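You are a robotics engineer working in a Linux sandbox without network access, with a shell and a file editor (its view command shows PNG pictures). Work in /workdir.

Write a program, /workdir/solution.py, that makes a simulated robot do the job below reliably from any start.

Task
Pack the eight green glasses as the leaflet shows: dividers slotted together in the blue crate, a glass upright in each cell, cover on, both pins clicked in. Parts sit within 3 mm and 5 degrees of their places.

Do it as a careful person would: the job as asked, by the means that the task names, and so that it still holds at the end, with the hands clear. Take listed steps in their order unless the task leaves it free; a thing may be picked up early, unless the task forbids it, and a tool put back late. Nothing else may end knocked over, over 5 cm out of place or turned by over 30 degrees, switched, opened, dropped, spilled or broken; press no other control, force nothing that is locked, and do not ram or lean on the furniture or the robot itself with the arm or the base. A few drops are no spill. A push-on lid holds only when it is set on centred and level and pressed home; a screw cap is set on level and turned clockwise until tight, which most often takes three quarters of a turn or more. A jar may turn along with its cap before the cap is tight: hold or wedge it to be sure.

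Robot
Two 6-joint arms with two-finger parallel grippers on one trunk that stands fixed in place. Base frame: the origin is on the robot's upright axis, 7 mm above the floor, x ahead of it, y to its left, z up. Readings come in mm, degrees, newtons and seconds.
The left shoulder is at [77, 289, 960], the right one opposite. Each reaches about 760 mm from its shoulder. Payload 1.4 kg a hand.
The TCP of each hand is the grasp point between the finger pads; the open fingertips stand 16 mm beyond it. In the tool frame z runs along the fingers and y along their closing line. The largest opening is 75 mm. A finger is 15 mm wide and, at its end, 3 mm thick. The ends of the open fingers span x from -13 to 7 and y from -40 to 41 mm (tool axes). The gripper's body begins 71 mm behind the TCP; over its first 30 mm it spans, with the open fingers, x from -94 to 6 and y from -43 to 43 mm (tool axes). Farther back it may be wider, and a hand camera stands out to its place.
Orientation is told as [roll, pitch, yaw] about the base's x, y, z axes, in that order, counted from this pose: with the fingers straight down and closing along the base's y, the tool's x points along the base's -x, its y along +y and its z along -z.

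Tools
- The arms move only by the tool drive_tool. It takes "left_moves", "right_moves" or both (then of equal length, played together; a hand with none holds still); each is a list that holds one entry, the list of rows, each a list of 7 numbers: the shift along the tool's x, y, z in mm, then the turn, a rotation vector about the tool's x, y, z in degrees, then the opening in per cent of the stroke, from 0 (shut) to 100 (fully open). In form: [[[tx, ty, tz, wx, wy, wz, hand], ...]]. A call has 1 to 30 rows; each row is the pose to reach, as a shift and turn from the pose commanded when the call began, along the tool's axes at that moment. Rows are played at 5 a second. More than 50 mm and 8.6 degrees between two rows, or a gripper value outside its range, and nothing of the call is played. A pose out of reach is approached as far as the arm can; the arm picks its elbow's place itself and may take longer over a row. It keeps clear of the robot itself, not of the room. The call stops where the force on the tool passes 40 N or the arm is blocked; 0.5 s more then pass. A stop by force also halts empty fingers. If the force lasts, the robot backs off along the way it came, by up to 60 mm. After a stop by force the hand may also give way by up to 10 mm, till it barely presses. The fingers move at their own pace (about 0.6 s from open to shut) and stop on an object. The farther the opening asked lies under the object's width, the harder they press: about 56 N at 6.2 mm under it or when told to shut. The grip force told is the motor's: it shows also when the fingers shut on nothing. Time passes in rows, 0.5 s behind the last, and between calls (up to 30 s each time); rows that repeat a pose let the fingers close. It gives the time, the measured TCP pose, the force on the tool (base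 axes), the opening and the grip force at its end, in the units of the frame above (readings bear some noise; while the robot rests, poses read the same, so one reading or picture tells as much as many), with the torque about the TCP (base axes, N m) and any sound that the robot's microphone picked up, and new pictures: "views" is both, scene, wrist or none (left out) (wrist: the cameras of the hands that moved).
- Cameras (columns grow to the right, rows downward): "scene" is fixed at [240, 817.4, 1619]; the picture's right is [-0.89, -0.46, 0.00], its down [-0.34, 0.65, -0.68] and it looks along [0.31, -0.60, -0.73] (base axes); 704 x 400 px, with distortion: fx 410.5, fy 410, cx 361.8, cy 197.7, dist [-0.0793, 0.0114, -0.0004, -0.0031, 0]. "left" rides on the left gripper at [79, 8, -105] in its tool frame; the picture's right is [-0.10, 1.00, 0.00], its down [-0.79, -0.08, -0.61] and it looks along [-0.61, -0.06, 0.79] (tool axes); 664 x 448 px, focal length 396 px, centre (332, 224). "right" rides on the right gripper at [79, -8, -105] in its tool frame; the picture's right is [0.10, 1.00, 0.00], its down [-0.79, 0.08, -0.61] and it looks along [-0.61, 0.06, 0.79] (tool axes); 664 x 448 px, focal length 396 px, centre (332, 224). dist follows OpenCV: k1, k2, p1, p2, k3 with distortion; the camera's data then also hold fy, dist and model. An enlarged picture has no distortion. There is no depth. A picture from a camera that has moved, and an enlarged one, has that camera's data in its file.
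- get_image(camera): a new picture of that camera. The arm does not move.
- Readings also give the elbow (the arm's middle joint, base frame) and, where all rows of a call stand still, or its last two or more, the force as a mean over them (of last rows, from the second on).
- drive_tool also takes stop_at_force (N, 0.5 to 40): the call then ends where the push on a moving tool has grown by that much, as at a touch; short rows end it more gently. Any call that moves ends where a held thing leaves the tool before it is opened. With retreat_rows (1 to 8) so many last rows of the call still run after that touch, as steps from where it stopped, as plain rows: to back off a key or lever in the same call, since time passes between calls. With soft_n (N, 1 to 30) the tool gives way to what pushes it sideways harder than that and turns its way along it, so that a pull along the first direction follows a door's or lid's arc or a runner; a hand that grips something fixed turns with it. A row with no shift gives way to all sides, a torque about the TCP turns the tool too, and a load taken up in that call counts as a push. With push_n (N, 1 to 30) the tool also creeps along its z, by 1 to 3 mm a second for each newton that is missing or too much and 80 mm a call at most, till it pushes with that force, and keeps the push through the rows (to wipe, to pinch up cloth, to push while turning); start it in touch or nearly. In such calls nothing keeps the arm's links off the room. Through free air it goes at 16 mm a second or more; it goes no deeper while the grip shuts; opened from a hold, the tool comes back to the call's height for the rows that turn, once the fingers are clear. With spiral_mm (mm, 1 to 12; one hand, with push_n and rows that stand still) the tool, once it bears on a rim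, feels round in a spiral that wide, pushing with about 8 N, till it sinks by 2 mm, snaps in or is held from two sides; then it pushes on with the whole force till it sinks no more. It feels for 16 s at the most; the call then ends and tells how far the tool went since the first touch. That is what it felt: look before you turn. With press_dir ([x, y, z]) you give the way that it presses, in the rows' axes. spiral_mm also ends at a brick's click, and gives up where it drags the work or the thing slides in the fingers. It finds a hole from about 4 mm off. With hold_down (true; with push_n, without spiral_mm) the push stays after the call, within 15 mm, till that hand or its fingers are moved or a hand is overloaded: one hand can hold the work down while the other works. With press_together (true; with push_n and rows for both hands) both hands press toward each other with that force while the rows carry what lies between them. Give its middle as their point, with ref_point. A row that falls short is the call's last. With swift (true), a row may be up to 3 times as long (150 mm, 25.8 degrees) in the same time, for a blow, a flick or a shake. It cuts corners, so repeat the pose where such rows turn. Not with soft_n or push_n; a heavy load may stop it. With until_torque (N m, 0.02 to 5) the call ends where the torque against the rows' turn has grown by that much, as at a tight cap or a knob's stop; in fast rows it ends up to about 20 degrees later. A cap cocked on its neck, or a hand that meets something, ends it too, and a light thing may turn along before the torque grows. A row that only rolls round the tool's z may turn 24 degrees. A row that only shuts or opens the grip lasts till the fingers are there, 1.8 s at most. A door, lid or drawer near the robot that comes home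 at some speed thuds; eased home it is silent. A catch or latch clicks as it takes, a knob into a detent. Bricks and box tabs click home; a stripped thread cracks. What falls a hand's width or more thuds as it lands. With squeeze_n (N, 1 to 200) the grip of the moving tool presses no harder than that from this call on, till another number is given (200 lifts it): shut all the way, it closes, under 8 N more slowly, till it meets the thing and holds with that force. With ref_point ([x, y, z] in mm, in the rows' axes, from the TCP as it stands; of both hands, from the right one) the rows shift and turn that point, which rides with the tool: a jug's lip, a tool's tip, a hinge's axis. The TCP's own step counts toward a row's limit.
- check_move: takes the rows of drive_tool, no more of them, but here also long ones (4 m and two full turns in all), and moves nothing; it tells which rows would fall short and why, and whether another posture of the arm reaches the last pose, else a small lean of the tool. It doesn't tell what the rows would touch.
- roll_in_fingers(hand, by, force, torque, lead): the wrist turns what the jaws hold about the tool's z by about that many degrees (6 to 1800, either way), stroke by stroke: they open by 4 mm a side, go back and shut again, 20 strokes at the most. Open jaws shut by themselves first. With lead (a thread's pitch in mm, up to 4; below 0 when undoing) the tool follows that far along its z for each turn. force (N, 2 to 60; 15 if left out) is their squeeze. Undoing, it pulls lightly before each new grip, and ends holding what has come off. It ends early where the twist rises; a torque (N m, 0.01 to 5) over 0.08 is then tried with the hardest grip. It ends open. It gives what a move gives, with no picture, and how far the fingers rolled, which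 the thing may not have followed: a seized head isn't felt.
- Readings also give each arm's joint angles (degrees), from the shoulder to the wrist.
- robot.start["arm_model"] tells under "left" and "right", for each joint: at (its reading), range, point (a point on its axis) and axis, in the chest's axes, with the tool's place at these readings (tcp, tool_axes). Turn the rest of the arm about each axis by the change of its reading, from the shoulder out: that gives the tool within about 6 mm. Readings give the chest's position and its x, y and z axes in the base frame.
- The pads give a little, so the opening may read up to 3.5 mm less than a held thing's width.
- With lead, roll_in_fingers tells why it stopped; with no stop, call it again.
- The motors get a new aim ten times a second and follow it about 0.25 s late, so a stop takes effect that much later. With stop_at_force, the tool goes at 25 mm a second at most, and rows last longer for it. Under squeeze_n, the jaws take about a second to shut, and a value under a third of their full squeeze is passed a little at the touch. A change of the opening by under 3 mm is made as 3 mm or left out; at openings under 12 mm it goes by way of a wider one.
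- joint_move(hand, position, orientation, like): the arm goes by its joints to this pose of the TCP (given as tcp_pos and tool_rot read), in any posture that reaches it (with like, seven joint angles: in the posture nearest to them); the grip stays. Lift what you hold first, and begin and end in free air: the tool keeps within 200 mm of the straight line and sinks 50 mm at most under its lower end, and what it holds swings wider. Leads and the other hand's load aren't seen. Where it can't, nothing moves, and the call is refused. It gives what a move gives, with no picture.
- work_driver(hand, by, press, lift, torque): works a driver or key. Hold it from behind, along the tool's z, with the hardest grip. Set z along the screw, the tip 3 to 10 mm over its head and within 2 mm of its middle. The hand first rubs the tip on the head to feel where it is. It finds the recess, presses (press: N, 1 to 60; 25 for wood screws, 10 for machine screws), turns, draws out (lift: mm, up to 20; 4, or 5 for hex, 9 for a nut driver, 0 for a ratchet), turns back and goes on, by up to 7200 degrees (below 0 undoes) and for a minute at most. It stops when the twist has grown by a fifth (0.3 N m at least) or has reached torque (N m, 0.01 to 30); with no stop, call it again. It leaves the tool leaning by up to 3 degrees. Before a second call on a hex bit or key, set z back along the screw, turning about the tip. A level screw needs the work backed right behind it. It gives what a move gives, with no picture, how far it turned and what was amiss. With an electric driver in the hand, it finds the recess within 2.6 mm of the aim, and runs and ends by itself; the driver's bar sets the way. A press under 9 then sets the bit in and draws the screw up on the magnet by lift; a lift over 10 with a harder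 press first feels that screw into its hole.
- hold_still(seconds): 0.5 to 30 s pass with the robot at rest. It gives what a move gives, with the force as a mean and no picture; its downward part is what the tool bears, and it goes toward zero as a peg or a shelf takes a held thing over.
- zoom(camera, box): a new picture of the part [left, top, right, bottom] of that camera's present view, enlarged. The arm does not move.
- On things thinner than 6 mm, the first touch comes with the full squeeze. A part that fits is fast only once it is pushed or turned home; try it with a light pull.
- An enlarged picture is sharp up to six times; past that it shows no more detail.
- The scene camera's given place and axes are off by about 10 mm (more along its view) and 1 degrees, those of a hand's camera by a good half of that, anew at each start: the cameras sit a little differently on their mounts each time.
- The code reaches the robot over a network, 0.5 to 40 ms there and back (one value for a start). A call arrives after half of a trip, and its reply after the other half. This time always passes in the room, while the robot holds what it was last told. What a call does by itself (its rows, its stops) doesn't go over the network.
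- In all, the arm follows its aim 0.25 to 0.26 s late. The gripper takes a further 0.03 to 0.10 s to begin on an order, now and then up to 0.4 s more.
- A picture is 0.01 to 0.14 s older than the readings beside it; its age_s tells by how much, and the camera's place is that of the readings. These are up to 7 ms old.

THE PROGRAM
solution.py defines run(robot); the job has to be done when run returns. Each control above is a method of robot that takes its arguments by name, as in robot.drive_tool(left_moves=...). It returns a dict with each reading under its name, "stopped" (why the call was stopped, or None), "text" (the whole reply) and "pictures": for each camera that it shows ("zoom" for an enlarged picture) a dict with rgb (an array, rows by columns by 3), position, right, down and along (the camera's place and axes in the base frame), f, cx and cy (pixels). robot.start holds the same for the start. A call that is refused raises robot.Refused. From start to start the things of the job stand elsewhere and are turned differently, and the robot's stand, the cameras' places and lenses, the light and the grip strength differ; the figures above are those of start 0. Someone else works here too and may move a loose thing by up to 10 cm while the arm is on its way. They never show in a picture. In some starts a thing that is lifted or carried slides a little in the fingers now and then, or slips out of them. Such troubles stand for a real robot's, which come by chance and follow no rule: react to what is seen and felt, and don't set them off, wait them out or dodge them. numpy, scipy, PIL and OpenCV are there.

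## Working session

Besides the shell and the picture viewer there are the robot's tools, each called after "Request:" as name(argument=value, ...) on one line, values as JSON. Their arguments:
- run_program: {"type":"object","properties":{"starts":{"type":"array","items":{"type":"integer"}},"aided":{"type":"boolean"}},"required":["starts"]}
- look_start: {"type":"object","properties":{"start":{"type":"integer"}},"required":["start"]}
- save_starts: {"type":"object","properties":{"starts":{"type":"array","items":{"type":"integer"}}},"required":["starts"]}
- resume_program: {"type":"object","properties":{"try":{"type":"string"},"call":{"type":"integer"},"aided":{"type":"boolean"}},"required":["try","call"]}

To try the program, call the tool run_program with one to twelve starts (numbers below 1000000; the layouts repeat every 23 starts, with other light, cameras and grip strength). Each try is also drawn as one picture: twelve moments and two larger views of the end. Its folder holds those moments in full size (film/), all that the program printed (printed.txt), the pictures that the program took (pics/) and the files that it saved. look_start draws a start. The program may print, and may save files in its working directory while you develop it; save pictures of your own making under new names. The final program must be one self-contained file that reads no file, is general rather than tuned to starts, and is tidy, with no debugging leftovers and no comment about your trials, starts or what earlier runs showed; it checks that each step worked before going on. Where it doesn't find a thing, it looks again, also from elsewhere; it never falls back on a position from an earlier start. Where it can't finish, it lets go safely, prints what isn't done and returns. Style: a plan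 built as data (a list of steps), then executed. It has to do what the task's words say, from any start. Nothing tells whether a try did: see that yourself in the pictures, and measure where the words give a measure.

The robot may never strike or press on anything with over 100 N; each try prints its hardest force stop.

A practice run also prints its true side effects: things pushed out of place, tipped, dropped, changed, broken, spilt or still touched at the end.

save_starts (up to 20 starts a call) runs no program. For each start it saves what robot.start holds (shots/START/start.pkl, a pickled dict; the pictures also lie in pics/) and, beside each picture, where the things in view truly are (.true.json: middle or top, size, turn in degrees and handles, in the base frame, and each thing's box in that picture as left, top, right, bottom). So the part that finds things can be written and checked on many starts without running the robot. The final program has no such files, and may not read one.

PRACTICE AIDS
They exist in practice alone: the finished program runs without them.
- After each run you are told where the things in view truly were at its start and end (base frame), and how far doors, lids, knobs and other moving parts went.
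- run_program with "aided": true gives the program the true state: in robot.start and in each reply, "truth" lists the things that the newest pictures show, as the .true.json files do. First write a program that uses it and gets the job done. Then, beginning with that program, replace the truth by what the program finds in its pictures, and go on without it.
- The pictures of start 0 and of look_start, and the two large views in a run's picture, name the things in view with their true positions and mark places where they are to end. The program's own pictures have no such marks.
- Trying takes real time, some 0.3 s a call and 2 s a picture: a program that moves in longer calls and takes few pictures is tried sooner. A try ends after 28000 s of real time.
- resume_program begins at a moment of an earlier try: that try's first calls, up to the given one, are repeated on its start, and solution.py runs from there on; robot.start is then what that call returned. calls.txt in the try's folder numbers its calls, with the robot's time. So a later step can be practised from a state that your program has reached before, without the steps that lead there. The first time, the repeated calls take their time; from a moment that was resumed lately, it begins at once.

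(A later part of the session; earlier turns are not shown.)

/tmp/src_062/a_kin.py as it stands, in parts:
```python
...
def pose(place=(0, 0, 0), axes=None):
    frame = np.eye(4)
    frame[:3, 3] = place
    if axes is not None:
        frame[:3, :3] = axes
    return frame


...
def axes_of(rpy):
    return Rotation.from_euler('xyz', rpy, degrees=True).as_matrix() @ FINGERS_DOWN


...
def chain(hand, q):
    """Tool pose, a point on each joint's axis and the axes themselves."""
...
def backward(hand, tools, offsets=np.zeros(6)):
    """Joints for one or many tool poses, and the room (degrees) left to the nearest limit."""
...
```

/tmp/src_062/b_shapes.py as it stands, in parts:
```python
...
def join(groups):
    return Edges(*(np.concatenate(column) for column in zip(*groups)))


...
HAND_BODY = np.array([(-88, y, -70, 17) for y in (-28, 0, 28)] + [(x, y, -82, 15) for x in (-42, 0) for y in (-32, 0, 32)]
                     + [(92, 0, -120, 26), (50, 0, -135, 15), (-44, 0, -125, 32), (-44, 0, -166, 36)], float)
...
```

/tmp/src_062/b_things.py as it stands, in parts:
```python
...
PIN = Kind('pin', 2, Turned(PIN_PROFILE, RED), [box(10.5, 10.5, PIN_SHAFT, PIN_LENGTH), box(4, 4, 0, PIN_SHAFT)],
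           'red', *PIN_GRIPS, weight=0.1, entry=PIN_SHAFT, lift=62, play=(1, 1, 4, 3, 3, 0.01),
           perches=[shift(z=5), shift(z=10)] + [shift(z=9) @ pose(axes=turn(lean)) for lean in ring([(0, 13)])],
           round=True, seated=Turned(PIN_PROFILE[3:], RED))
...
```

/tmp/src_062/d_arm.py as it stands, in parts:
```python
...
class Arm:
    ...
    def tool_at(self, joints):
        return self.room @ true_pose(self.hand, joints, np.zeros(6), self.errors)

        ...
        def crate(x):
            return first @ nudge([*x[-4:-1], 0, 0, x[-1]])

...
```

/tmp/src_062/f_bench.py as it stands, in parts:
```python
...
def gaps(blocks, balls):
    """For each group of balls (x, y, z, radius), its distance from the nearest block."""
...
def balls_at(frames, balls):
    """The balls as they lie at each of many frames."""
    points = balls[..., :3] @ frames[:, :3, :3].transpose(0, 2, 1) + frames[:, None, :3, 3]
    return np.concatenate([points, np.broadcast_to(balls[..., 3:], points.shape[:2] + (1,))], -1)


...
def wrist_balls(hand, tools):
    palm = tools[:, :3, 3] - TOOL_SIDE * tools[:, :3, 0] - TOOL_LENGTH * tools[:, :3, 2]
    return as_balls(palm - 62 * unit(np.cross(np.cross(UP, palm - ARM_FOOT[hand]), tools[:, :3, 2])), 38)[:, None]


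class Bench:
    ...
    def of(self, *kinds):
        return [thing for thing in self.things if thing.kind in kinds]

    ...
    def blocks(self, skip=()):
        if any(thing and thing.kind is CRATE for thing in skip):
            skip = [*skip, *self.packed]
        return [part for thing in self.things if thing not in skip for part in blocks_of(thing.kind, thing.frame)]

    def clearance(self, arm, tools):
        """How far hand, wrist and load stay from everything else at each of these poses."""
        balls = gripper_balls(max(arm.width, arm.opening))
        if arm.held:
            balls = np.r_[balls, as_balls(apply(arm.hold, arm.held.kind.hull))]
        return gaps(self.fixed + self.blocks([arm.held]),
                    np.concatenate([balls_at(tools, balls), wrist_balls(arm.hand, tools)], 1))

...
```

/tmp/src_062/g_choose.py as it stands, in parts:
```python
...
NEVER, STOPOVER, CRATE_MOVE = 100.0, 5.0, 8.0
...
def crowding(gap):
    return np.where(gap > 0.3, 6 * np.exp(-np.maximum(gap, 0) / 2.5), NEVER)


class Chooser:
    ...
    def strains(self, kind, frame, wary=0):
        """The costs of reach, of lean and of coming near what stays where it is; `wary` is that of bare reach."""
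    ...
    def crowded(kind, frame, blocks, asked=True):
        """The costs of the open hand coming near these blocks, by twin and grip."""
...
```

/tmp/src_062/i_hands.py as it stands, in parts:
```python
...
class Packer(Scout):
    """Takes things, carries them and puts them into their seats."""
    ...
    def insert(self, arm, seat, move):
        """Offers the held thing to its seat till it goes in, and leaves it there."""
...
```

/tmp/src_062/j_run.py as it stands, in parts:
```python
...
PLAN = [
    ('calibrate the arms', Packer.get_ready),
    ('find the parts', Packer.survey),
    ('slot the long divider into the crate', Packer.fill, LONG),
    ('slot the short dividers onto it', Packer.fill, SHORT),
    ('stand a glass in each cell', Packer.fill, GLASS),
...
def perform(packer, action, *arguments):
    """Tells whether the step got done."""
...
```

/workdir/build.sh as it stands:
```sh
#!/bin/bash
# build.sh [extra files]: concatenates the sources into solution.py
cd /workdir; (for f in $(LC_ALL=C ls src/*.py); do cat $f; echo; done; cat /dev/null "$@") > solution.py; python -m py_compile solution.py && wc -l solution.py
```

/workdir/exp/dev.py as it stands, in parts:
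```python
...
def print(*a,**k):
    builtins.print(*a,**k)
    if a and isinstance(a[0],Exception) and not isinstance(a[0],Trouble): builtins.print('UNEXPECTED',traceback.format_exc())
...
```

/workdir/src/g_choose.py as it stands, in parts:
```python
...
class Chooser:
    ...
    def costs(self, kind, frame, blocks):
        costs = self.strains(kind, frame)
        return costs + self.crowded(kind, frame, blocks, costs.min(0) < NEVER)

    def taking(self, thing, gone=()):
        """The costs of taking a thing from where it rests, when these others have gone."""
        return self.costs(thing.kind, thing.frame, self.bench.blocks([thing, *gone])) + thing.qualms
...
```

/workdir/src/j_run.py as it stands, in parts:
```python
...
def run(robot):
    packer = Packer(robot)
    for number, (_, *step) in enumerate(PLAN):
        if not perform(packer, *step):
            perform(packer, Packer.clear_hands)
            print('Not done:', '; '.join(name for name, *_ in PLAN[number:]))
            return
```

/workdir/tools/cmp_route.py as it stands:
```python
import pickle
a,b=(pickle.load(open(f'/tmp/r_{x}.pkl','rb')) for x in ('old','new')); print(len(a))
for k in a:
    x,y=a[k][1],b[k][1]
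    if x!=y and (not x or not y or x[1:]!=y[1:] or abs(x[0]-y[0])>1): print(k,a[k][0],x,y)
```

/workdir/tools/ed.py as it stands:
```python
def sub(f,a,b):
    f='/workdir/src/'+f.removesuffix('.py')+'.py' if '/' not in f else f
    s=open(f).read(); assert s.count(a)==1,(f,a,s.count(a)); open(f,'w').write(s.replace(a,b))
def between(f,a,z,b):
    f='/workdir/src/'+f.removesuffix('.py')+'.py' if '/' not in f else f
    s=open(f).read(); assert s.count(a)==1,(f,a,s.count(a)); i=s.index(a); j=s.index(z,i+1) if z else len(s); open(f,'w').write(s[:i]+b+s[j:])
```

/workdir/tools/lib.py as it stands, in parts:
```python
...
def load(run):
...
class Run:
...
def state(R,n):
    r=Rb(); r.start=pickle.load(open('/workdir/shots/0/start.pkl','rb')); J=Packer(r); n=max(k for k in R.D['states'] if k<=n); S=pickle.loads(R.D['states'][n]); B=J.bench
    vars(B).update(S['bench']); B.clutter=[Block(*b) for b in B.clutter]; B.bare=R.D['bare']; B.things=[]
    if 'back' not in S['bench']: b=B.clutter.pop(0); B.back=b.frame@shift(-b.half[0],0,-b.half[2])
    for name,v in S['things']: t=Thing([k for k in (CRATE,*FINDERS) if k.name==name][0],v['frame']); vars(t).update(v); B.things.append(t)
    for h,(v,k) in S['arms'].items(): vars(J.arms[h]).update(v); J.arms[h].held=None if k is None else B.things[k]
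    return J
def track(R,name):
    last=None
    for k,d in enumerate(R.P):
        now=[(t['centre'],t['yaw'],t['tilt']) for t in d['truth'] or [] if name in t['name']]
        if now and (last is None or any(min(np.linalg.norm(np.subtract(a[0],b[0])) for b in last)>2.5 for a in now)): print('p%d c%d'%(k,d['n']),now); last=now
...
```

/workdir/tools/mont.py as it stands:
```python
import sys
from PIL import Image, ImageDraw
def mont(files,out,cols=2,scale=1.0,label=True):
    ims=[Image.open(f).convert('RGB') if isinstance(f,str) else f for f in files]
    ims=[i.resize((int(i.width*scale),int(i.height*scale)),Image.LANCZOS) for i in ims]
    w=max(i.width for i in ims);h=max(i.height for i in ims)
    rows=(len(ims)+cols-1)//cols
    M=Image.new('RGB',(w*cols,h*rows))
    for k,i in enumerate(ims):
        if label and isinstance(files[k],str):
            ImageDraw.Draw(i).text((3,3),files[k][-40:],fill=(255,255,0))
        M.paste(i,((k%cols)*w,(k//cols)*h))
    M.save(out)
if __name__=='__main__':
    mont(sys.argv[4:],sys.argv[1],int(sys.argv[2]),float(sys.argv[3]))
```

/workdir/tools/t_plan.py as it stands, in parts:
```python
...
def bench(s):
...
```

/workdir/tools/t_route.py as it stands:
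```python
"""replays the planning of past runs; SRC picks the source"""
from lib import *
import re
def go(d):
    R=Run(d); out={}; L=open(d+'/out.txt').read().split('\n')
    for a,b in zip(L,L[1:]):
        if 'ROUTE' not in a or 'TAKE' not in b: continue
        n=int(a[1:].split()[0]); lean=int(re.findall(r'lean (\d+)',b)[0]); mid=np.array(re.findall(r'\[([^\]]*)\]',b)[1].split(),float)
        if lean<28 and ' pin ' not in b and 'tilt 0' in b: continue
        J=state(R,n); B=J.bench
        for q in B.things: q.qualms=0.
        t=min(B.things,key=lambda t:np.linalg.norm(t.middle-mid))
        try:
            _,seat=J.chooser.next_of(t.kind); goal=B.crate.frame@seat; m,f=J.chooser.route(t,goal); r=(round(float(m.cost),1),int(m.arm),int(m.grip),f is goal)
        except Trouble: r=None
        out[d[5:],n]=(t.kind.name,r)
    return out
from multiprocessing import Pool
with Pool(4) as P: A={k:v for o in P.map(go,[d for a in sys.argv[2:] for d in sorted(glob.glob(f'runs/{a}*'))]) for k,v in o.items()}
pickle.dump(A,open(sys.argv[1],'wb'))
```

View /workdir/runs/062_start124/film.png

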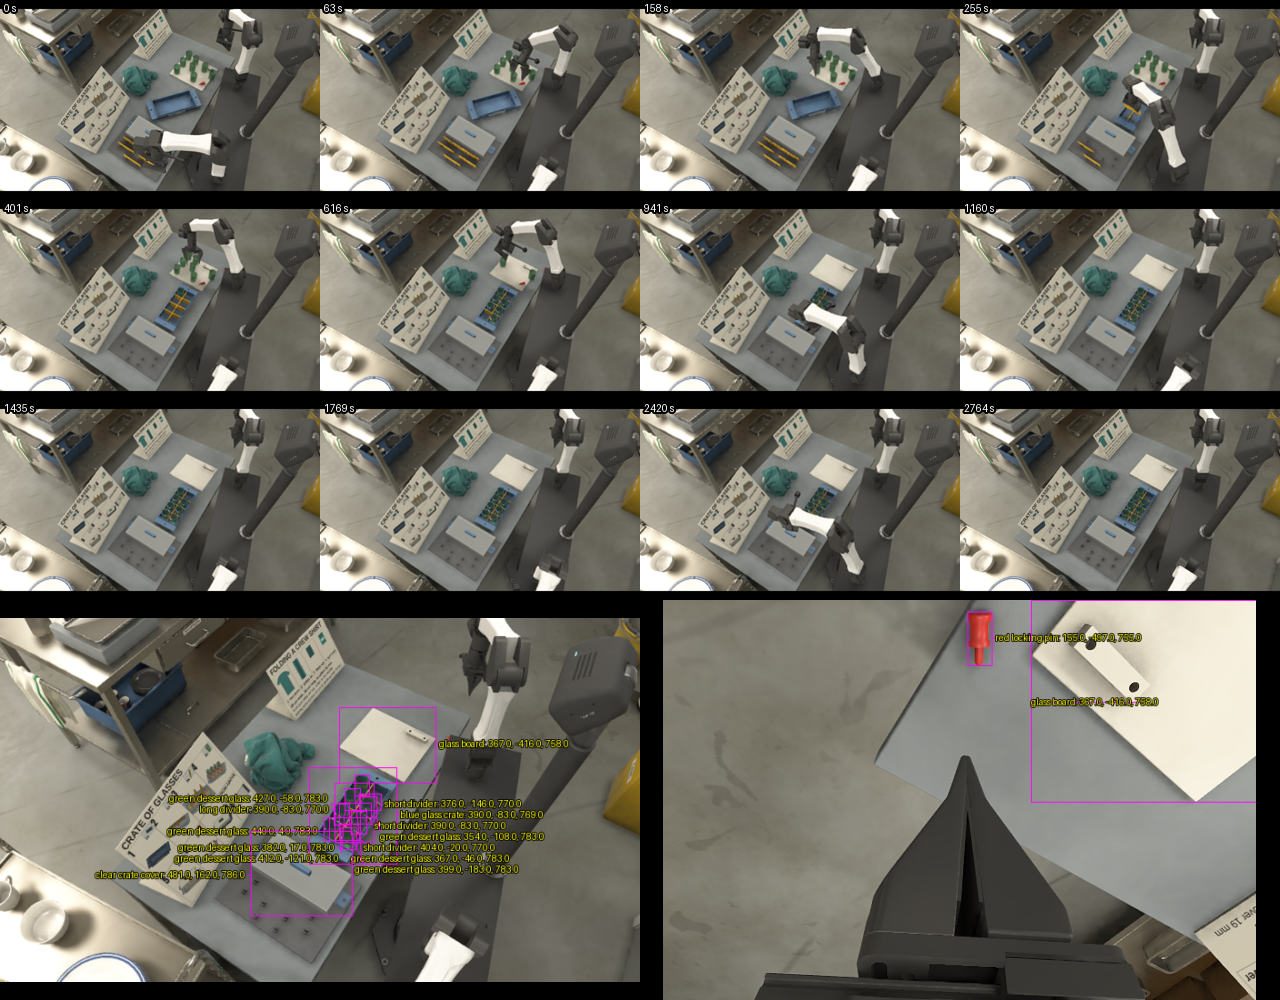

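```bash
cd /workdir && cat > /tmp/a.py <<'E'
import sys; sys.path.insert(0,'/workdir/tools')
from lib import *
R=Run('runs/062_start125')
for i in range(589,598):
    n,kw,r=R.D['calls'][i]
    if 'right_tcp_pos' in r: print(i+1,r['right_tcp_pos'],r['right_tool_rot'],r['right_joint angles'],r['right_elbow'],r['right_ft_force'])
r=R.D['calls'][594][2]; T=pose(r['right_tcp_pos'],axes_of(r['right_tool_rot'])); q=backward('right',T)[0]; print(q); print(chain('right',q)[1]); print(wrist_balls('right',T[None]))
J=state(R,576); print(J.bench.crate.frame, J.bench.clearance(J.arms['right'],J.arms['right'].tool_at(q)[None]))
R=Run('runs/062_start128'); track(R,'blue glass')
E
python3 /tmp/a.py; grep -E "insert ->|TAKE.*glass|seat_seen" runs/062_start128/out.txt | cut -c1-150 | sed -n 9,70p; grep -l "leant" runs/0[3-6]*/out.txt
```

```text
590 [292.9, -104.9, 830.5] [-0.5, 31.1, 89.2] [53.8, 45.8, 0.0, 88.2, 71.9, 107.8, -31.4] [184.2, -131.0, 1144.0] [-1.7, -1.3, 0.5]
592 [292.5, -104.0, 786.3] [-0.5, 31.7, 89.9] [54.2, 51.7, 0.0, 89.2, 65.4, 108.3, -31.6] [193.0, -115.9, 1123.2] [-2.5, -4.4, 1.5]
593 [295.7, -103.9, 785.2] [-0.7, 31.7, 89.6] [53.8, 52.2, 0.0, 88.5, 65.4, 108.5, -31.6] [195.1, -115.1, 1122.0] [-0.1, 2.7, -1.5]
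594 [295.3, -101.0, 767.4] [-1.3, 31.1, 89.5] [54.2, 54.4, 0.0, 88.7, 62.4, 108.5, -31.5] [197.0, -109.9, 1114.0] [-0.2, -1.9, 2.9]
595 [294.0, -99.8, 766.5] [-1.0, 30.6, 89.3] [54.2, 54.3, 0.0, 88.8, 62.2, 107.9, -31.3] [197.0, -109.9, 1114.0] [0.6, -0.1, 2.7]
596 [293.8, -100.1, 766.9] [-1.1, 30.7, 89.3] [54.2, 54.3, 0.0, 88.8, 62.3, 108.0, -31.3] [197.0, -109.9, 1114.0] [-0.1, 0.4, -0.2]
597 [293.6, -99.4, 767.0] [-1.2, 30.7, 89.3] [54.4, 54.3, 0.0, 88.8, 62.3, 108.0, -31.2] [197.0, -109.9, 1114.0] [-0.4, -1.3, -0.1]
598 [294.7, -100.4, 816.4] [-1.0, 31.1, 89.3] [54.2, 48.1, 0.0, 87.5, 70.1, 108.1, -31.2] [187.0, -124.1, 1136.0] [-1.4, -1.3, -0.3]
[ 54.22  54.29  88.82  62.17  17.87 -31.32]
[[  60.   -300.    960.  ]
 [  71.69 -283.77  960.  ]
 [ 197.03 -109.86 1114.07]
 [ 311.07   48.38  954.13]
 [ 292.59   22.74  887.22]
 [ 292.59   22.74  887.22]]
[[[325.37  68.22 860.74  38.  ]]]
[[ -0.05  -1.    -0.   434.11]
 [  1.    -0.05   0.     3.29]
 [ -0.    -0.     1.   749.05]
 [  0.     0.     0.     1.  ]] [1.57]
p0 c6 [([484.0, 236.0, 754.0], 149.0, 0)]
p44 c103 [([486.0, 236.0, 775.0], 149.0, 4)]
p45 c105 [([393.0, 211.0, 788.0], 103.0, 6)]
p46 c115 [([391.0, 211.0, 754.0], 102.0, 0)]
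[231 373s p80] TAKE left glass [404.6  -5.7 774. ] tilt 0 lean 10 cost 1.0 grip 13
[263 411s p89]   fit seat_seen 0.69 33 [ 0.1  0.4  0.  -0.  -0.  -0. ]
[263 411s p89] insert -> TRUE [array([-0.5, -0.6,  0. ,  0. ])]
[266 419s p90] TAKE right glass [ 546.9 -181.7  775.9] tilt 0 lean 20 cost 1.2 grip 15
[303 463s p99]   fit seat_seen 0.90 43 [-0.1 -0.5  0.   0.  -0.   0. ]
[303 463s p99] insert -> TRUE [array([0.2, 1.4, 0. , 0. ])]
[307 476s p100] TAKE left glass [ 429.  -100.8  774. ] tilt 0 lean 25 cost 1.5 grip 16
[348 523s p110]   fit seat_seen 0.73 35 [ 1.4  0.2  0.  -0.   0.   0. ]
[348 523s p110] insert -> TRUE [array([0.3, 0.6, 0. , 0. ])]
[351 533s p111] TAKE right glass [546.1 -96.1 773.9] tilt 0 lean 25 cost 1.5 grip 16
[397 584s p121]   fit seat_seen 0.83 40 [ 2.4 -0.5  0.   0.   0.  -0. ]
[397 584s p121] insert -> TRUE [array([-1.2,  2. ,  0. ,  0. ])]
[398 590s p121] TAKE left glass [367.6 169.1 768.3] tilt 0 lean 0 cost 1.1 grip 11
[431 627s p131]   fit seat_seen 0.73 35 [ 1.  -0.3  0.   0.   0.  -0. ]
[431 627s p131] insert -> TRUE [array([0.3, 1. , 0. , 0. ])]
[433 631s p132] TAKE left glass [521.2   2.2 773.6] tilt 0 lean 25 cost 1.5 grip 16
[468 674s p142]   fit seat_seen 0.75 36 [ 1.6 -0.6  0.   0.   0.  -0. ]
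[468 674s p142] insert -> TRUE [array([0.6, 0.2, 0. , 0. ])]
[477 692s p146] TAKE right glass [ 562.8 -135.3  774. ] tilt 0 lean 25 cost 1.5 grip 16
[511 735s p155]   fit seat_seen 0.98 47 [-1.7 -0.3  0.   0.  -0.  -0. ]
[511 735s p155] insert -> TRUE [array([ 1.4, -0.6,  0. ,  0. ])]
[513 738s p156] TAKE right glass [628.6 -78.3 773.1] tilt 0 lean 35 cost 2.5 grip 18
[555 787s p167]   fit seat_seen 0.92 44 [-2.1 -0.7  0.  -0.  -0.   0. ]
[555 787s p167] insert -> TRUE [array([ 1.2, -0.6,  0. ,  0. ])]
[557 795s p167] TAKE left glass [436.7 114.7 768.1] tilt 0 lean 5 cost 1.4 grip 12
[585 830s p175]   fit seat_seen 0.77 37 [-0.  -0.1  0.  -0.  -0.  -0. ]
[585 830s p175] insert -> TRUE [array([-0.1,  0. ,  0. ,  0. ])]
[588 841s p176] TAKE right glass [599.2  -8.5 776.1] tilt 0 lean 35 cost 2.7 grip 18
[632 891s p187]   fit seat_seen 1.00 48 [ 0.1 -0.4  0.   0.  -0.  -0. ]
[632 891s p187] insert -> TRUE [array([-0.5,  0.8,  0. ,  0. ])]
[634 893s p188]   fit seat_seen 0.85 41 [ 1.8 -1.   0.   0.  -0.   0. ]
[634 893s p188]   fit seat_seen 0.79 26 [ 1.3 -0.4  0.   0.   0.  -0. ]
[634 893s p188]   fit seat_seen 0.91 20 [-0.1 -0.2 -0.  -0.   0.   0. ]
[636 895s p189]   fit seat_seen 0.96 46 [-0.  -0.4  0.  -0.  -0.   0. ]
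[636 895s p189]   fit seat_seen 0.88 42 [ 0.4 -0.6  0.  -0.  -0.  -0. ]
[636 895s p189]   fit seat_seen 0.92 44 [ 0.1  0.8  0.  -0.  -0.   0. ]
[636 895s p189]   fit seat_seen 0.73 35 [ 0.7  0.5  0.  -0.   0.  -0. ]
[636 895s p189]   fit seat_seen 0.62 29 [ 0.8  1.1  0.  -0.   0.   0. ]
[636 895s p189]   fit seat_seen 0.77 37 [-0.9 -0.   0.  -0.  -0.   0. ]
[670 943s p198]   fit seat_seen 1.00 237 [-0.  -0.   0.  -0.1  0.1 -0. ]
[670 943s p198]   fit seat_seen 1.00 26 [ 0.5  0.6 -0.6  0.1 -0.  -0.1]
[670 943s p198] insert -> TRUE [array([-1.2, -0.8,  0. ,  0. ])]
[707 992s p209]   fit seat_seen 1.00 42 [-0.  -0.1  1.8  0.7 -0.1  0. ]
[707 992s p209] insert -> TRUE [array([-0.2, -1.3,  5. ,  0. ])]
[709 995s p210]   fit seat_seen 0.99 66 [ 1.   0.5  1.9  0.8 -0.8 -0. ]
[724 1012s p213]   fit seat_seen 0.92 242 [-0.1 -0.   0.1  0.   0.   0. ]
[724 1012s p213]   fit seat_seen 1.00 55 [ 0.3  1.1 -0.2 -0.2 -0.1  0.3]
[778 1088s p227]   fit seat_seen 0.97 57 [ 0.   0.   3.2 -0.6 -0.4 -0. ]
[778 1088s p227] insert -> TRUE [array([0.2, 1.3, 5. , 1. ])]
[781 1098s p228]   fit seat_seen 0.82 62 [ 0.2  0.5  1.1 -0.6  1.7 -0. ]
[795 1114s p231]   fit seat_seen 0.91 248 [-0.  -0.1 -0.1 -0.2  0.1 -0. ]
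[795 1114s p231]   fit seat_seen 0.96 68 [ 0.3  0.4 -0.4 -0.  -0.1  0.1]
[797 1116s p232]   fit seat_seen 0.51 38 [ 0.5  0.1  0.5  1.2 -0.7  0. ]
[797 1116s p232]   fit seat_seen 0.61 52 [-0.   0.3 -0.3  1.4 -0.1 -0. ]
runs/062_start125/out.txt
```

```bash
cd /workdir && cat > /tmp/a.py <<'E'
import sys; sys.path.insert(0,'/workdir/tools')
from lib import *
R=Run('runs/062_start128'); last=None
for k,d in enumerate(R.P):
    T=d['truth'] or []
    g=[t['centre'] for t in T if 'dessert' in t['name'] and np.hypot(t['centre'][0]-441,t['centre'][1]-126)<12]; c=[(t['centre'],t['yaw']) for t in T if 'blue glass' in t['name']]
    if g and c and (g,c)!=last: print(k,d['n'],d['hand'],d['held'],g,c); last=(g,c)
R=Run('runs/062_start125'); r=R.D['calls'][594][2]; T=pose(r['right_tcp_pos'],axes_of(r['right_tool_rot'])); q=backward('right',T)[0]
J=state(R,576); a=J.arms['right']; print(gaps(J.bench.blocks(),wrist_balls('right',a.tool_at(q)[None])),wrist_balls('right',a.tool_at(q)[None]), gaps(J.bench.blocks(J.bench.of(PIN)),balls_at(a.tool_at(q)[None],HAND_BODY)))
E
python3 /tmp/a.py; cat src/a_kin.py | sed -n 60,130p
```

```text
162 532 right glass [[444.0, 127.0, 823.0]] [([391.0, 211.0, 754.0], 102.0)]
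163 535 right glass [[440.0, 123.0, 816.0]] [([391.0, 211.0, 754.0], 102.0)]
164 538 right glass [[443.0, 125.0, 784.0]] [([391.0, 211.0, 754.0], 102.0)]
165 546 right glass [[441.0, 124.0, 769.0]] [([391.0, 211.0, 754.0], 102.0)]
166 550 right glass [[441.0, 123.0, 769.0]] [([391.0, 211.0, 754.0], 102.0)]
167 555 right None [[440.0, 122.0, 768.0]] [([391.0, 211.0, 754.0], 102.0)]
170 567 left glass [[438.0, 123.0, 853.0]] [([391.0, 211.0, 754.0], 102.0)]
182 607 right glass [[444.0, 127.0, 823.0]] [([391.0, 211.0, 754.0], 102.0)]
183 612 right glass [[441.0, 124.0, 816.0]] [([391.0, 211.0, 754.0], 102.0)]
184 615 right glass [[443.0, 127.0, 785.0]] [([391.0, 211.0, 754.0], 102.0)]
185 623 right glass [[441.0, 124.0, 771.0]] [([391.0, 211.0, 754.0], 102.0)]
186 627 right glass [[441.0, 124.0, 769.0]] [([391.0, 211.0, 754.0], 102.0)]
187 632 right None [[441.0, 124.0, 768.0]] [([391.0, 211.0, 754.0], 102.0)]
209 707 left None [[441.0, 128.0, 768.0]] [([391.0, 212.0, 754.0], 102.0)]
[1.57] [[[340.8   67.47 857.73  38.  ]]] [13.58]
    return frame if frame[:3, 0] @ other[:3, 0] >= 0 else frame * [-1, -1, 1, 1]


def axes_of(rpy):
    return Rotation.from_euler('xyz', rpy, degrees=True).as_matrix() @ FINGERS_DOWN


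def rpy_of(frame):
    return Rotation.from_matrix(frame[:3, :3] @ FINGERS_DOWN).as_euler('xyz', degrees=True)


# ---------------------------------------------------------------- kinematics
# Joints, in degrees: bearing, shoulder, elbow, wrist pitch, wrist yaw, roll.

HANDS = ('left', 'right')
ARM_FOOT = {'left': np.array([60.0, 300.0, 960.0]), 'right': np.array([60.0, -300.0, 960.0])}
SHOULDER, UPPER_ARM, FOREARM, WRIST, TOOL_SIDE, TOOL_LENGTH = 20.0, 264.0, 252.24, 74.0, 44.0, 166.3
ELBOW_BEND = 13.76
JOINT_LOW = np.array([-148.0, -88.0, 2.0, -88.0, -88.0, -118.0])
JOINT_HIGH = np.array([148.0, 118.0, 175.0, 88.0, 88.0, 118.0])


def nearest_hand(point):
    return 'left' if point[1] > 0 else 'right'


def chain(hand, q):
    """Tool pose, a point on each joint's axis and the axes themselves."""
    a, s, e, p, w, r = np.radians(q)
    out = np.array([math.cos(a), math.sin(a), 0.0])
    side = np.array([-out[1], out[0], 0.0])

    def link(angle):
        return out * math.sin(angle) + UP * math.cos(angle)

    shoulder = ARM_FOOT[hand] + SHOULDER * out
    elbow = shoulder + UPPER_ARM * link(s)
    wrist = elbow + FOREARM * link(s + e - math.radians(ELBOW_BEND))
    along, across = link(s + e + p), link(s + e + p + math.pi / 2)
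    palm = wrist + WRIST * along
    z = along * math.cos(w) - side * math.sin(w)
    y = side * math.cos(w) + along * math.sin(w)
    x, y = across * math.cos(r) + y * math.sin(r), y * math.cos(r) - across * math.sin(r)
    tool = pose(palm + TOOL_SIDE * x + TOOL_LENGTH * z, np.array([x, y, z]).T)
    return (tool, np.array([ARM_FOOT[hand], shoulder, elbow, wrist, palm, palm]),
            np.array([UP, side, side, side, across, z]))


def forward(hand, q):
    return chain(hand, q)[0]


def backward(hand, tools, offsets=np.zeros(6)):
    """Joints for one or many tool poses, and the room (degrees) left to the nearest limit."""
    x, y, z, place = (tools[..., :3, k] for k in range(4))
    palm = place - TOOL_SIDE * x - TOOL_LENGTH * z - ARM_FOOT[hand]
    a = np.arctan2(palm[..., 1], palm[..., 0])
    c, s = np.cos(a), np.sin(a)
    pitch = np.arctan2(z[..., 0] * c + z[..., 1] * s, z[..., 2]) % (2 * np.pi)
    w = np.arcsin(np.clip(z[..., 0] * s - z[..., 1] * c, -1, 1))
    r = np.arctan2(x[..., 1] * c - x[..., 0] * s, y[..., 1] * c - y[..., 0] * s)
    out = np.hypot(palm[..., 0], palm[..., 1]) - SHOULDER - WRIST * np.sin(pitch)
    high = palm[..., 2] - WRIST * np.cos(pitch)
    cosine = (out ** 2 + high ** 2 - UPPER_ARM ** 2 - FOREARM ** 2) / (2 * UPPER_ARM * FOREARM)
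    bend = np.arccos(np.clip(cosine, -1, 1))
    shoulder = np.arctan2(out, high) - np.arctan2(FOREARM * np.sin(bend), UPPER_ARM + FOREARM * np.cos(bend))
    elbow = bend + math.radians(ELBOW_BEND)
    q = np.degrees(np.stack([a, shoulder, elbow, pitch - shoulder - elbow, w, r], -1)) - offsets
    room = np.minimum(q - JOINT_LOW, JOINT_HIGH - q).min(-1)
    stretch = np.where(cosine < 1, np.degrees(bend), (1 - cosine) * 100) - offsets[2] - 12.0
    return q, np.minimum(room, stretch)
```

```bash
cd /workdir && cat > /tmp/a.py <<'E'
import sys; sys.path.insert(0,'/workdir/tools')
from lib import *
R=Run('runs/062_start128'); last=None
for k,d in enumerate(R.P):
    if k<187 or k>215: continue
    T=d['truth'] or []
    g=sorted(tuple(int(x) for x in t['centre'][1::-1]) for t in T if 'dessert' in t['name']); c=[(t['centre'],t['yaw'],t['tilt']) for t in T if 'blue glass' in t['name'] or 'cover' in t['name']]
    print(k,d['n'],d['hand'],d['held'],g,c)
for i in range(694,708):
    n,kw,r=R.D['calls'][i]
    if 'left_tcp_pos' in r and n!='get_image': print(i+1,n,len(kw.get('left_moves',[[]])[0]),r['left_tcp_pos'],r['left_tool_rot'],r['left_ft_force'],r['left_gripper_width'])
E
python3 /tmp/a.py | cut -c1-260
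```

```text
187 632 right None [(111, 383), (124, 441), (172, 368), (186, 427), (236, 356), (248, 414), (299, 341), (311, 401)] [([391.0, 211.0, 754.0], 102.0, 0), ([444.0, 490.0, 772.0], 15.0, 0)]
188 634 right None [(111, 383), (124, 441), (172, 368), (186, 427), (236, 356), (248, 414), (299, 341), (311, 401)] [([391.0, 211.0, 754.0], 102.0, 0), ([444.0, 490.0, 772.0], 15.0, 0)]
189 636 right None [(111, 383), (124, 441), (172, 368), (186, 427), (236, 356), (248, 414), (299, 341), (311, 401)] [([391.0, 211.0, 754.0], 102.0, 0), ([444.0, 490.0, 772.0], 15.0, 0)]
190 640 left None [(111, 383), (124, 441), (172, 368), (186, 427), (236, 356), (248, 414), (299, 341), (311, 401)] [([391.0, 211.0, 754.0], 102.0, 0), ([444.0, 490.0, 772.0], 15.0, 0)]
191 642 left None [(111, 383), (124, 441), (172, 368), (186, 427), (236, 356), (248, 414), (299, 341), (311, 401)] [([391.0, 211.0, 754.0], 102.0, 0), ([444.0, 490.0, 772.0], 15.0, 0)]
192 644 left None [(111, 383), (124, 441), (172, 368), (186, 427), (236, 356), (248, 414), (299, 341), (311, 401)] [([391.0, 211.0, 754.0], 102.0, 0), ([444.0, 490.0, 772.0], 15.0, 0)]
193 648 left None [(111, 383), (124, 441), (172, 368), (186, 427), (236, 356), (248, 414), (299, 341), (311, 401)] [([391.0, 211.0, 754.0], 102.0, 0), ([444.0, 490.0, 772.0], 15.0, 0)]
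194 651 left cover [(111, 383), (124, 441), (172, 368), (186, 427), (236, 356), (248, 414), (299, 341), (311, 401)] [([391.0, 211.0, 754.0], 102.0, 0), ([444.0, 490.0, 826.0], 15.0, 0)]
195 653 left cover [(111, 383), (124, 441), (172, 368), (186, 427), (236, 356), (248, 414), (299, 341), (311, 401)] [([391.0, 211.0, 754.0], 102.0, 0), ([391.0, 213.0, 857.0], -77.0, 1)]
196 657 left cover [(111, 383), (124, 441), (172, 368), (186, 427), (236, 356), (248, 414), (299, 341), (311, 401)] [([391.0, 211.0, 754.0], 102.0, 0), ([390.0, 212.0, 815.0], -77.0, 0)]
197 663 left cover [(111, 383), (124, 441), (172, 368), (186, 427), (236, 356), (248, 414), (299, 341), (311, 401)] [([391.0, 211.0, 754.0], 102.0, 0), ([391.0, 211.0, 814.0], -78.0, 0)]
198 670 left None [(111, 383), (124, 441), (172, 368), (186, 427), (236, 356), (248, 414), (299, 341), (311, 401)] [([391.0, 211.0, 754.0], 102.0, 0), ([390.0, 212.0, 800.0], -78.0, 0)]
199 672 left None [(111, 383), (124, 441), (172, 368), (186, 427), (236, 356), (248, 414), (299, 341), (311, 401)] [([391.0, 211.0, 754.0], 102.0, 0), ([390.0, 212.0, 800.0], -78.0, 0)]
200 674 left None [(111, 383), (124, 441), (172, 368), (186, 427), (236, 356), (248, 414), (299, 341), (311, 401)] [([391.0, 211.0, 754.0], 102.0, 0), ([390.0, 212.0, 800.0], -78.0, 0)]
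201 676 left None [(111, 383), (124, 441), (172, 368), (186, 427), (236, 356), (248, 414), (299, 341), (311, 401)] [([391.0, 211.0, 754.0], 102.0, 0), ([390.0, 212.0, 800.0], -78.0, 0)]
202 680 left None [(111, 383), (124, 441), (172, 368), (186, 427), (236, 356), (248, 414), (299, 341), (311, 401)] [([391.0, 211.0, 754.0], 102.0, 0), ([390.0, 212.0, 800.0], -78.0, 0)]
203 683 left None [(111, 383), (124, 441), (172, 368), (186, 427), (236, 356), (248, 414), (299, 341), (311, 401)] [([391.0, 211.0, 754.0], 102.0, 0), ([390.0, 212.0, 800.0], -78.0, 0)]
204 687 left pin [(111, 383), (124, 441), (172, 368), (186, 427), (236, 356), (248, 414), (299, 341), (311, 401)] [([391.0, 211.0, 754.0], 102.0, 0), ([390.0, 212.0, 800.0], -78.0, 0)]
205 689 left pin [(111, 383), (124, 441), (172, 368), (186, 427), (236, 356), (248, 414), (299, 341), (311, 401)] [([391.0, 211.0, 754.0], 102.0, 0), ([390.0, 212.0, 800.0], -78.0, 0)]
206 693 left pin [(111, 383), (124, 441), (172, 368), (186, 427), (236, 356), (248, 414), (299, 341), (311, 401)] [([391.0, 211.0, 754.0], 102.0, 0), ([390.0, 212.0, 800.0], -78.0, 0)]
207 695 left pin [(111, 383), (124, 441), (172, 368), (186, 427), (236, 356), (248, 414), (299, 341), (311, 401)] [([391.0, 211.0, 754.0], 102.0, 0), ([390.0, 212.0, 800.0], -78.0, 0)]
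208 698 left pin [(111, 383), (124, 441), (172, 368), (186, 427), (236, 356), (248, 414), (299, 341), (311, 401)] [([391.0, 211.0, 754.0], 102.0, 0), ([390.0, 212.0, 800.0], -78.0, 0)]
209 707 left None [(114, 382), (128, 441), (173, 368), (189, 427), (236, 356), (249, 414), (298, 341), (311, 401)] [([391.0, 212.0, 754.0], 102.0, 0), ([391.0, 212.0, 800.0], -78.0, 0)]
210 709 left None [(114, 382), (128, 441), (173, 368), (189, 427), (236, 356), (249, 414), (298, 341), (311, 401)] [([391.0, 212.0, 754.0], 102.0, 0), ([391.0, 212.0, 800.0], -78.0, 0)]
211 712 left None [(114, 382), (128, 441), (173, 368), (189, 427), (236, 356), (249, 414), (298, 341), (311, 401)] [([391.0, 212.0, 754.0], 102.0, 0), ([391.0, 212.0, 800.0], -78.0, 0)]
212 714 left None [(114, 382), (128, 441), (173, 368), (189, 427), (236, 356), (249, 414), (298, 341), (311, 401)] [([391.0, 212.0, 754.0], 102.0, 0), ([391.0, 212.0, 800.0], -78.0, 0)]
213 724 left None [(114, 383), (128, 441), (173, 368), (189, 427), (236, 356), (249, 414), (298, 341), (311, 401)] [([391.0, 212.0, 754.0], 102.0, 0), ([391.0, 212.0, 800.0], -78.0, 0)]
214 727 right None [(114, 383), (128, 441), (173, 368), (189, 427), (236, 356), (249, 414), (298, 341), (311, 401)] [([391.0, 212.0, 754.0], 102.0, 0), ([391.0, 212.0, 800.0], -78.0, 0)]
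215 729 right None [(114, 383), (128, 441), (173, 368), (189, 427), (236, 356), (249, 414), (298, 341), (311, 401)] [([391.0, 212.0, 754.0], 102.0, 0), ([391.0, 212.0, 800.0], -78.0, 0)]
696 drive_tool 1 [356.0, 361.6, 803.6] [2.8, -38.3, -61.3] [0.7, 0.4, -0.5] 19.5
697 drive_tool 1 [354.5, 362.6, 803.3] [2.8, -38.2, -61.2] [1.2, -0.2, -0.9] 19.5
699 drive_tool 5 [355.6, 361.7, 790.0] [2.7, -38.8, -60.6] [-2.1, 0.4, 7.0] 19.5
700 drive_tool 6 [355.0, 362.7, 790.0] [2.5, -38.8, -60.6] [-0.2, -1.5, 5.6] 19.5
701 drive_tool 5 [354.1, 361.5, 789.4] [2.4, -38.4, -60.9] [0.7, 1.8, 5.0] 19.5
702 drive_tool 5 [353.8, 361.7, 787.9] [2.4, -38.3, -60.9] [0.6, 0.2, 10.4] 19.5
703 drive_tool 8 [355.5, 361.9, 789.3] [2.9, -38.7, -61.2] [0.1, 0.9, 0.0] 19.5
704 drive_tool 2 [355.0, 362.0, 789.2] [2.8, -38.7, -61.1] [-0.4, 0.4, 0.0] 29.6
705 drive_tool 6 [354.6, 361.6, 838.7] [2.8, -38.7, -61.2] [0.5, 0.5, -1.5] 29.6
706 drive_tool 13 [376.5, 338.5, 895.1] [3.3, 27.3, -42.2] [-2.9, 0.7, 0.9] 74.9
708 drive_tool 11 [359.3, 362.9, 856.6] [4.1, -2.9, 8.3] [1.7, -0.1, -0.4] 74.9
```

```bash
cd /workdir && cat > tools/t_jolt.py <<'E'
"""glasses that move in the crate while other things are handled"""
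from lib import *
for d in sorted(sum((glob.glob(f'runs/{a}*') for a in sys.argv[1:]),[])):
    try: D=pickle.load(open(d+'/dev.pkl','rb'))
    except Exception: continue
    P=D['pics']; k0=next((k for k,p in enumerate(P) if p['held']=='cover'),None)
    if k0 is None or not P[k0]['truth']: continue
    known=[]; out=[]
    for k in range(k0-6,len(P)):
        mv=[]
        for t in P[k]['truth'] or []:
            if 'dessert' not in t['name']: continue
            c=np.array(t['centre'][:2]); j=[i for i,g in enumerate(known) if np.linalg.norm(g-c)<25]
            if not j: known.append(c); continue
            if np.linalg.norm(known[j[0]]-c)>1.5: mv.append(tuple(int(x) for x in c-known[j[0]]))
            known[j[0]]=c
        if mv: out.append((k,P[k]['n'],P[k-1]['held'],mv))
    print(d[5:],out) if out else print('.',end='')
E
python3 tools/t_jolt.py 03 04 05 06
```

```text
...........................049_start111 [(190, 636, 'pin', [(2, 1), (2, 0)])]
................062_start128 [(209, 707, 'pin', [(0, 4), (0, 3), (-1, 3)])]
......
```

```bash
cd /workdir && sed -n '/^\[62[2-9]/,/^\[637/p' runs/049_start111/out.txt | cut -c1-170 | head -30; sed -n '/^\[69[3-9]/,/^\[708/p' runs/062_start128/out.txt | cut -c1-170 | head -24; python3 tools/v.py 128:207,208,209; grep -n "^CRATE_\|^LEDGE\|^COVER_\|^GLASS_[HR]\|FLOOR" src/b_shapes.py | head
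```

```text
[625 851s p188]   fit see_held 0.71 17 [ 0.1  0.   0.   0.1 -0.2  0.2]
[625 851s p188] see_held -> width 19.4 true-est [-0.1 -1.9  0.7] yaw -24.0 tilt 0/0.1
[625 851s p188]   fit see_crate 0.83 87 [-0.  -0.5 -0.3  0.2  0.1 -0.2]
[627 852s p189]   fit see_held 0.83 20 [ 0.   0.  -0.   0.1 -0.1  0.2]
[627 852s p189] see_held -> width 19.4 true-est [-0.6 -1.7  0.7] yaw -24.0 tilt 0/0.3
[627 852s p189]   fit see_crate 0.75 80 [-0.3  0.2  0.1  0.   0.1  0.1]
[630 857s p189] press -> 8 [403.7 189.5 811.2] [-0.6, -1.1, 6.8]
[631 859s p189] press -> 12 [404.4 189.8 807.5] [0.2, -0.6, 8.8]
[631 859s p189] offer -> True (0, 0, 0) -2.4
[632 862s p189] TEXT drive_tool None heard: snap
[636 867s p190]   fit see_crate 0.82 106 [ 0.2  3.5  1.   1.3 -0.5 -0.4]
[636 867s p190]   fit seat_seen 1.00 58 [-0.  -0.1  1.8  0.2 -1.   0. ]
[636 867s p190] insert -> TRUE [array([ 0. , -0.4,  0. ,  1. ])]
[636 867s p190] CARRY pin 1 call 636 cpu 50
[639 873s p191] ROUTE call 639 cpu 51
[639 873s p191] TAKE right pin [ 263.4 -400.8  749.2] tilt 88 lean 38 cost 4.2 grip 4
[641 875s p192]   fit see_thing 0.92 103 [-0.7  0.1  0.4 -0.2 -0.7  0. ]
[645 879s p193]   fit see_thing 0.85 96 [ 0.5  0.3 -0.1  0.4 -0.2 -0. ]
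[653 885s p194]   fit see_thing 0.88 100 [ 0.1 -0.3 -0.   0.   0.3 -0. ]
[661 892s p195]   fit see_thing 0.89 101 [ 0.1  0.   0.1  0.   0.3 -0. ]
[669 899s p196]   fit see_thing 0.87 98 [ 0.1  0.1 -0.  -0.1  0.   0. ]
[671 902s p196] take -> width 19.4 lag [ 0.1  1.6  0.4 -2.1  0.3  0.1]
[673 904s p197]   fit see_held 1.00 57 [ 0.5 -0.  -0.5  0.3 -0.9 -0.4]
[673 904s p197] see_held -> width 19.4 true-est [-2.8 -0.9  2.4] yaw 17.1 tilt 87/87.9
[675 909s p198]   fit see_held 1.00 59 [ 0.2  0.1  0.3 -0.  -1.  -0.1]
[675 909s p198] see_held -> width 19.4 true-est [ 0.9 -2.   1.8] yaw -44.8 tilt 1/0.7
[675 909s p198]   fit see_crate 0.93 202 [-0.7 -0.8  0.  -0.3  0.9  0.1]
[679 914s p199]   fit see_held 1.00 59 [ 0.  -0.  -0.  -0.  -0.1  0.1]
[679 914s p199] see_held -> width 19.4 true-est [ 1.5 -1.7  0.3] yaw -44.9 tilt 1/0.2
[679 914s p199]   fit see_crate 0.82 178 [ 0.4 -0.3 -0.3 -0.1 -0.   0. ]
[693 975s p206]   fit see_held 1.00 64 [ 0.1  0.  -0.1  0.1 -0.5 -0.1]
[693 975s p206] see_held -> width 19.5 true-est [-2.2 -1.7 -0.6] yaw -18.0 tilt 1/0.4
[693 975s p206]   fit see_crate 0.66 138 [ 0.3 -0.2  1.3  0.1 -0.2  0. ]
[695 976s p207]   fit see_held 0.95 60 [-0.   0.  -0.1  0.   0.2 -0. ]
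[695 976s p207] see_held -> width 19.5 true-est [-1.5 -1.9  0.4] yaw -18.0 tilt 1/0.3
[695 976s p207]   fit see_crate 0.75 152 [ 0.7 -0.3 -0.1  0.1 -0.  -0. ]
[698 977s p208]   fit see_held 0.97 62 [-0. -0.  0. -0.  0.  0.]
[698 977s p208] see_held -> width 19.5 true-est [-0.9 -2.  -0.4] yaw -17.9 tilt 1/0.3
[698 977s p208]   fit see_crate 0.74 150 [-0.1  0.1 -0.2 -0.  -0.   0.1]
[701 982s p208] press -> 8 [353.  358.  796.3] [0.7, 1.8, 5.0]
[702 984s p208] press -> 12 [352.7 358.2 794.8] [0.6, 0.2, 10.4]
[702 984s p208] offer -> True (0, 0, 0) 5.0
[707 992s p209]   fit see_crate 0.89 149 [-4.4 -0.4 -0.7 -0.6  0.5 -0. ]
[707 992s p209]   fit seat_seen 1.00 42 [-0.  -0.1  1.8  0.7 -0.1  0. ]
[707 992s p209] insert -> TRUE [array([-0.2, -1.3,  5. ,  0. ])]
[707 992s p209] CLICK_IN call 707 cpu 52
[709 995s p210]   fit see_crate 0.79 112 [-0.2  0.9 -0.  -0.3  0.2  0. ]
[709 995s p210]   fit seat_seen 0.99 66 [ 1.   0.5  1.9  0.8 -0.8 -0. ]
[712 997s p211]   fit see_crate 0.77 94 [-0.1 -0.4  0.  -0.1 -0.1 -0.1]
[714 998s p212]   fit see_crate 0.82 95 [ 0.2 -0.2  0.2 -0.1  0.   0. ]
[717 1002s p212] press -> 8 [357.8 355.2 819.1] [0.1, 0.5, 8.3]
[718 1004s p212] press -> 12 [356.6 354.2 818.3] [-0.4, -0.1, 11.8]
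[719 1005s p212] press -> 15 [356.5 353.9 817.3] [-0.3, -0.4, 14.6]
[720 1006s p212] TEXT drive_tool None heard: snap
152:CRATE_LENGTH, CRATE_BODY, CRATE_WIDTH = 165.5, 135.5, 67.3
154:FLOOR, FLANGE_LOW, LEDGE, CRATE_TOP = 4.0, 24.2, 36.0, 46.0
173:        line((INNER_LENGTH, 10, FLOOR), (INNER_LENGTH, INNER_WIDTH - 6, FLOOR), (-1, 0, 0), BRIGHT, 7),
174:        line((10, INNER_WIDTH, FLOOR), (54, INNER_WIDTH, FLOOR), (0, -1, 0), BRIGHT, 7),
175:        line((74, INNER_WIDTH, FLOOR), (120, INNER_WIDTH, FLOOR), (0, -1, 0), BRIGHT, 7)]), 0, 1)
192:COVER_LENGTH, COVER_WIDTH, COVER_HEIGHT, TAB, TAB_WIDTH = 134.1, 66.2, 41.0, 4.3, 21.8
195:GLASS_HEIGHT, GLASS_RADIUS = 66.0, 24.5
240:GLASS_RIM = circle(UP * (GLASS_HEIGHT - 1), 23.15, 1, RIM, 48)
241:GLASS_FLOOR, GLASS_FOOT = circle(UP * 10.5, 19.6, -1, GREEN, 28), circle(UP * 0, 21.8, -1, ANY, 28)
248:    through = GLASS_FLOOR.points + (eye - GLASS_FLOOR.points) * (GLASS_HEIGHT - 10.5) / max(eye[2] - 10.5, 1)
```

View /workdir/view/a.png

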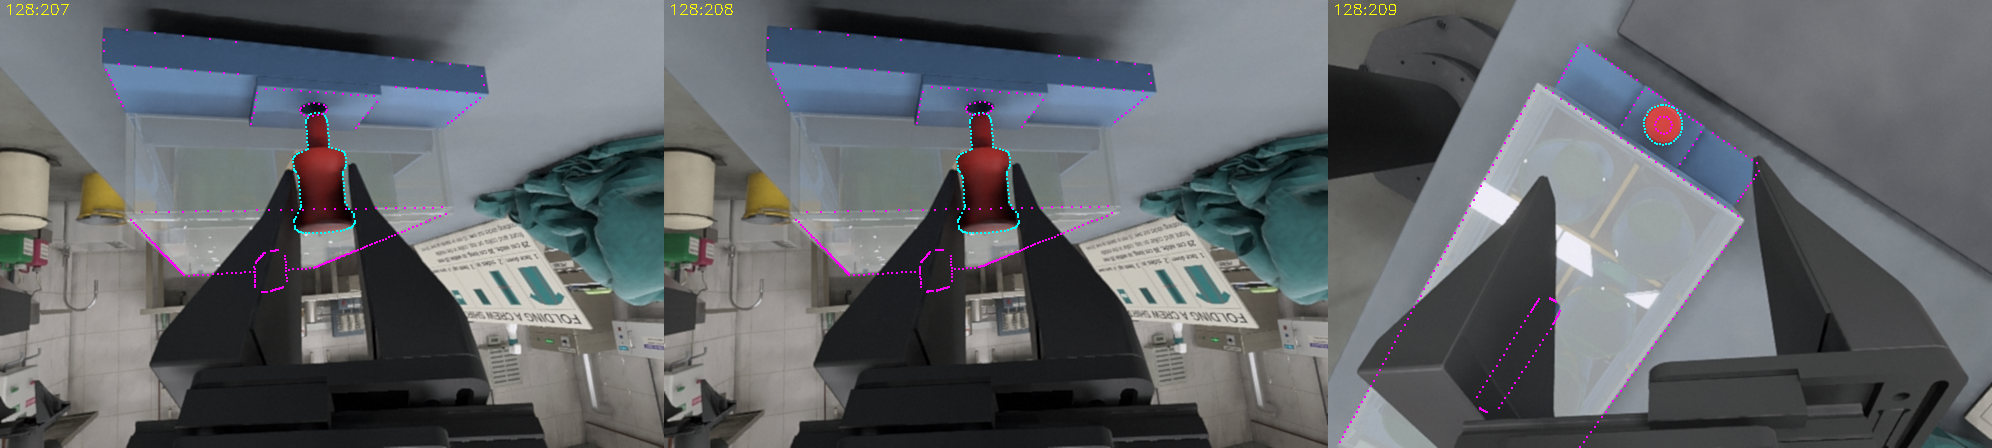

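```bash
cd /workdir && cat > /tmp/e.py <<'E'
import sys; sys.path.insert(0,'tools')
from ed import *
sub('g_choose',"""        costs = self.strains(kind, frame)
        return costs + self.crowded(""","""        costs = self.strains(kind, frame)
        for cost, arm, free in zip(costs, self.arms, costs < NEVER):
            if free.any():
                cost[free] += crowding(gaps(blocks, wrist_balls(arm.hand, frame @ kind.holds[free])) - 10)
        return costs + self.crowded(""")
sub('j_run',"""            perform(packer, Packer.clear_hands)
            print('Not done:', '; '.join(name for name, *_ in PLAN[number:]))
""","""            undone = PLAN[number:-1] if perform(packer, Packer.clear_hands) else PLAN[number:]
            print('Not done:', '; '.join(name for name, *_ in undone) or 'nothing')
""")
E
python3 /tmp/e.py
cat > exp/e_jolt.py <<'E'

def experiment(robot):
    C=pickle.load(open('/workdir/runs/062_start128/dev.pkl','rb'))['calls']
    def show(tag):
        T=robot.get_image(camera='left')['truth']
        print(tag,sorted(tuple(t['centre']) for t in T if 'dessert' in t['name'] and t['centre'][1]<200),[(t['centre'],t['tilt']) for t in T if 'blue glass' in t['name'] or 'cover' in t['name'] or 'pin' in t['name']])
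    show('start')
    for i in range(698,706):
        n,kw,_=C[i]; r=getattr(robot,n)(**kw); show((i+1,r['left_ft_force']))
E
./build.sh exp/dev.py exp/e_jolt.py; (SRC=/tmp/src_062 python3 tools/t_route.py /tmp/r_old.pkl 049 052 062; python3 tools/t_route.py /tmp/r_new.pkl 049 052 062; python3 tools/cmp_route.py) 2>&1 | tail -40
```

```text
2513 solution.py
273
```

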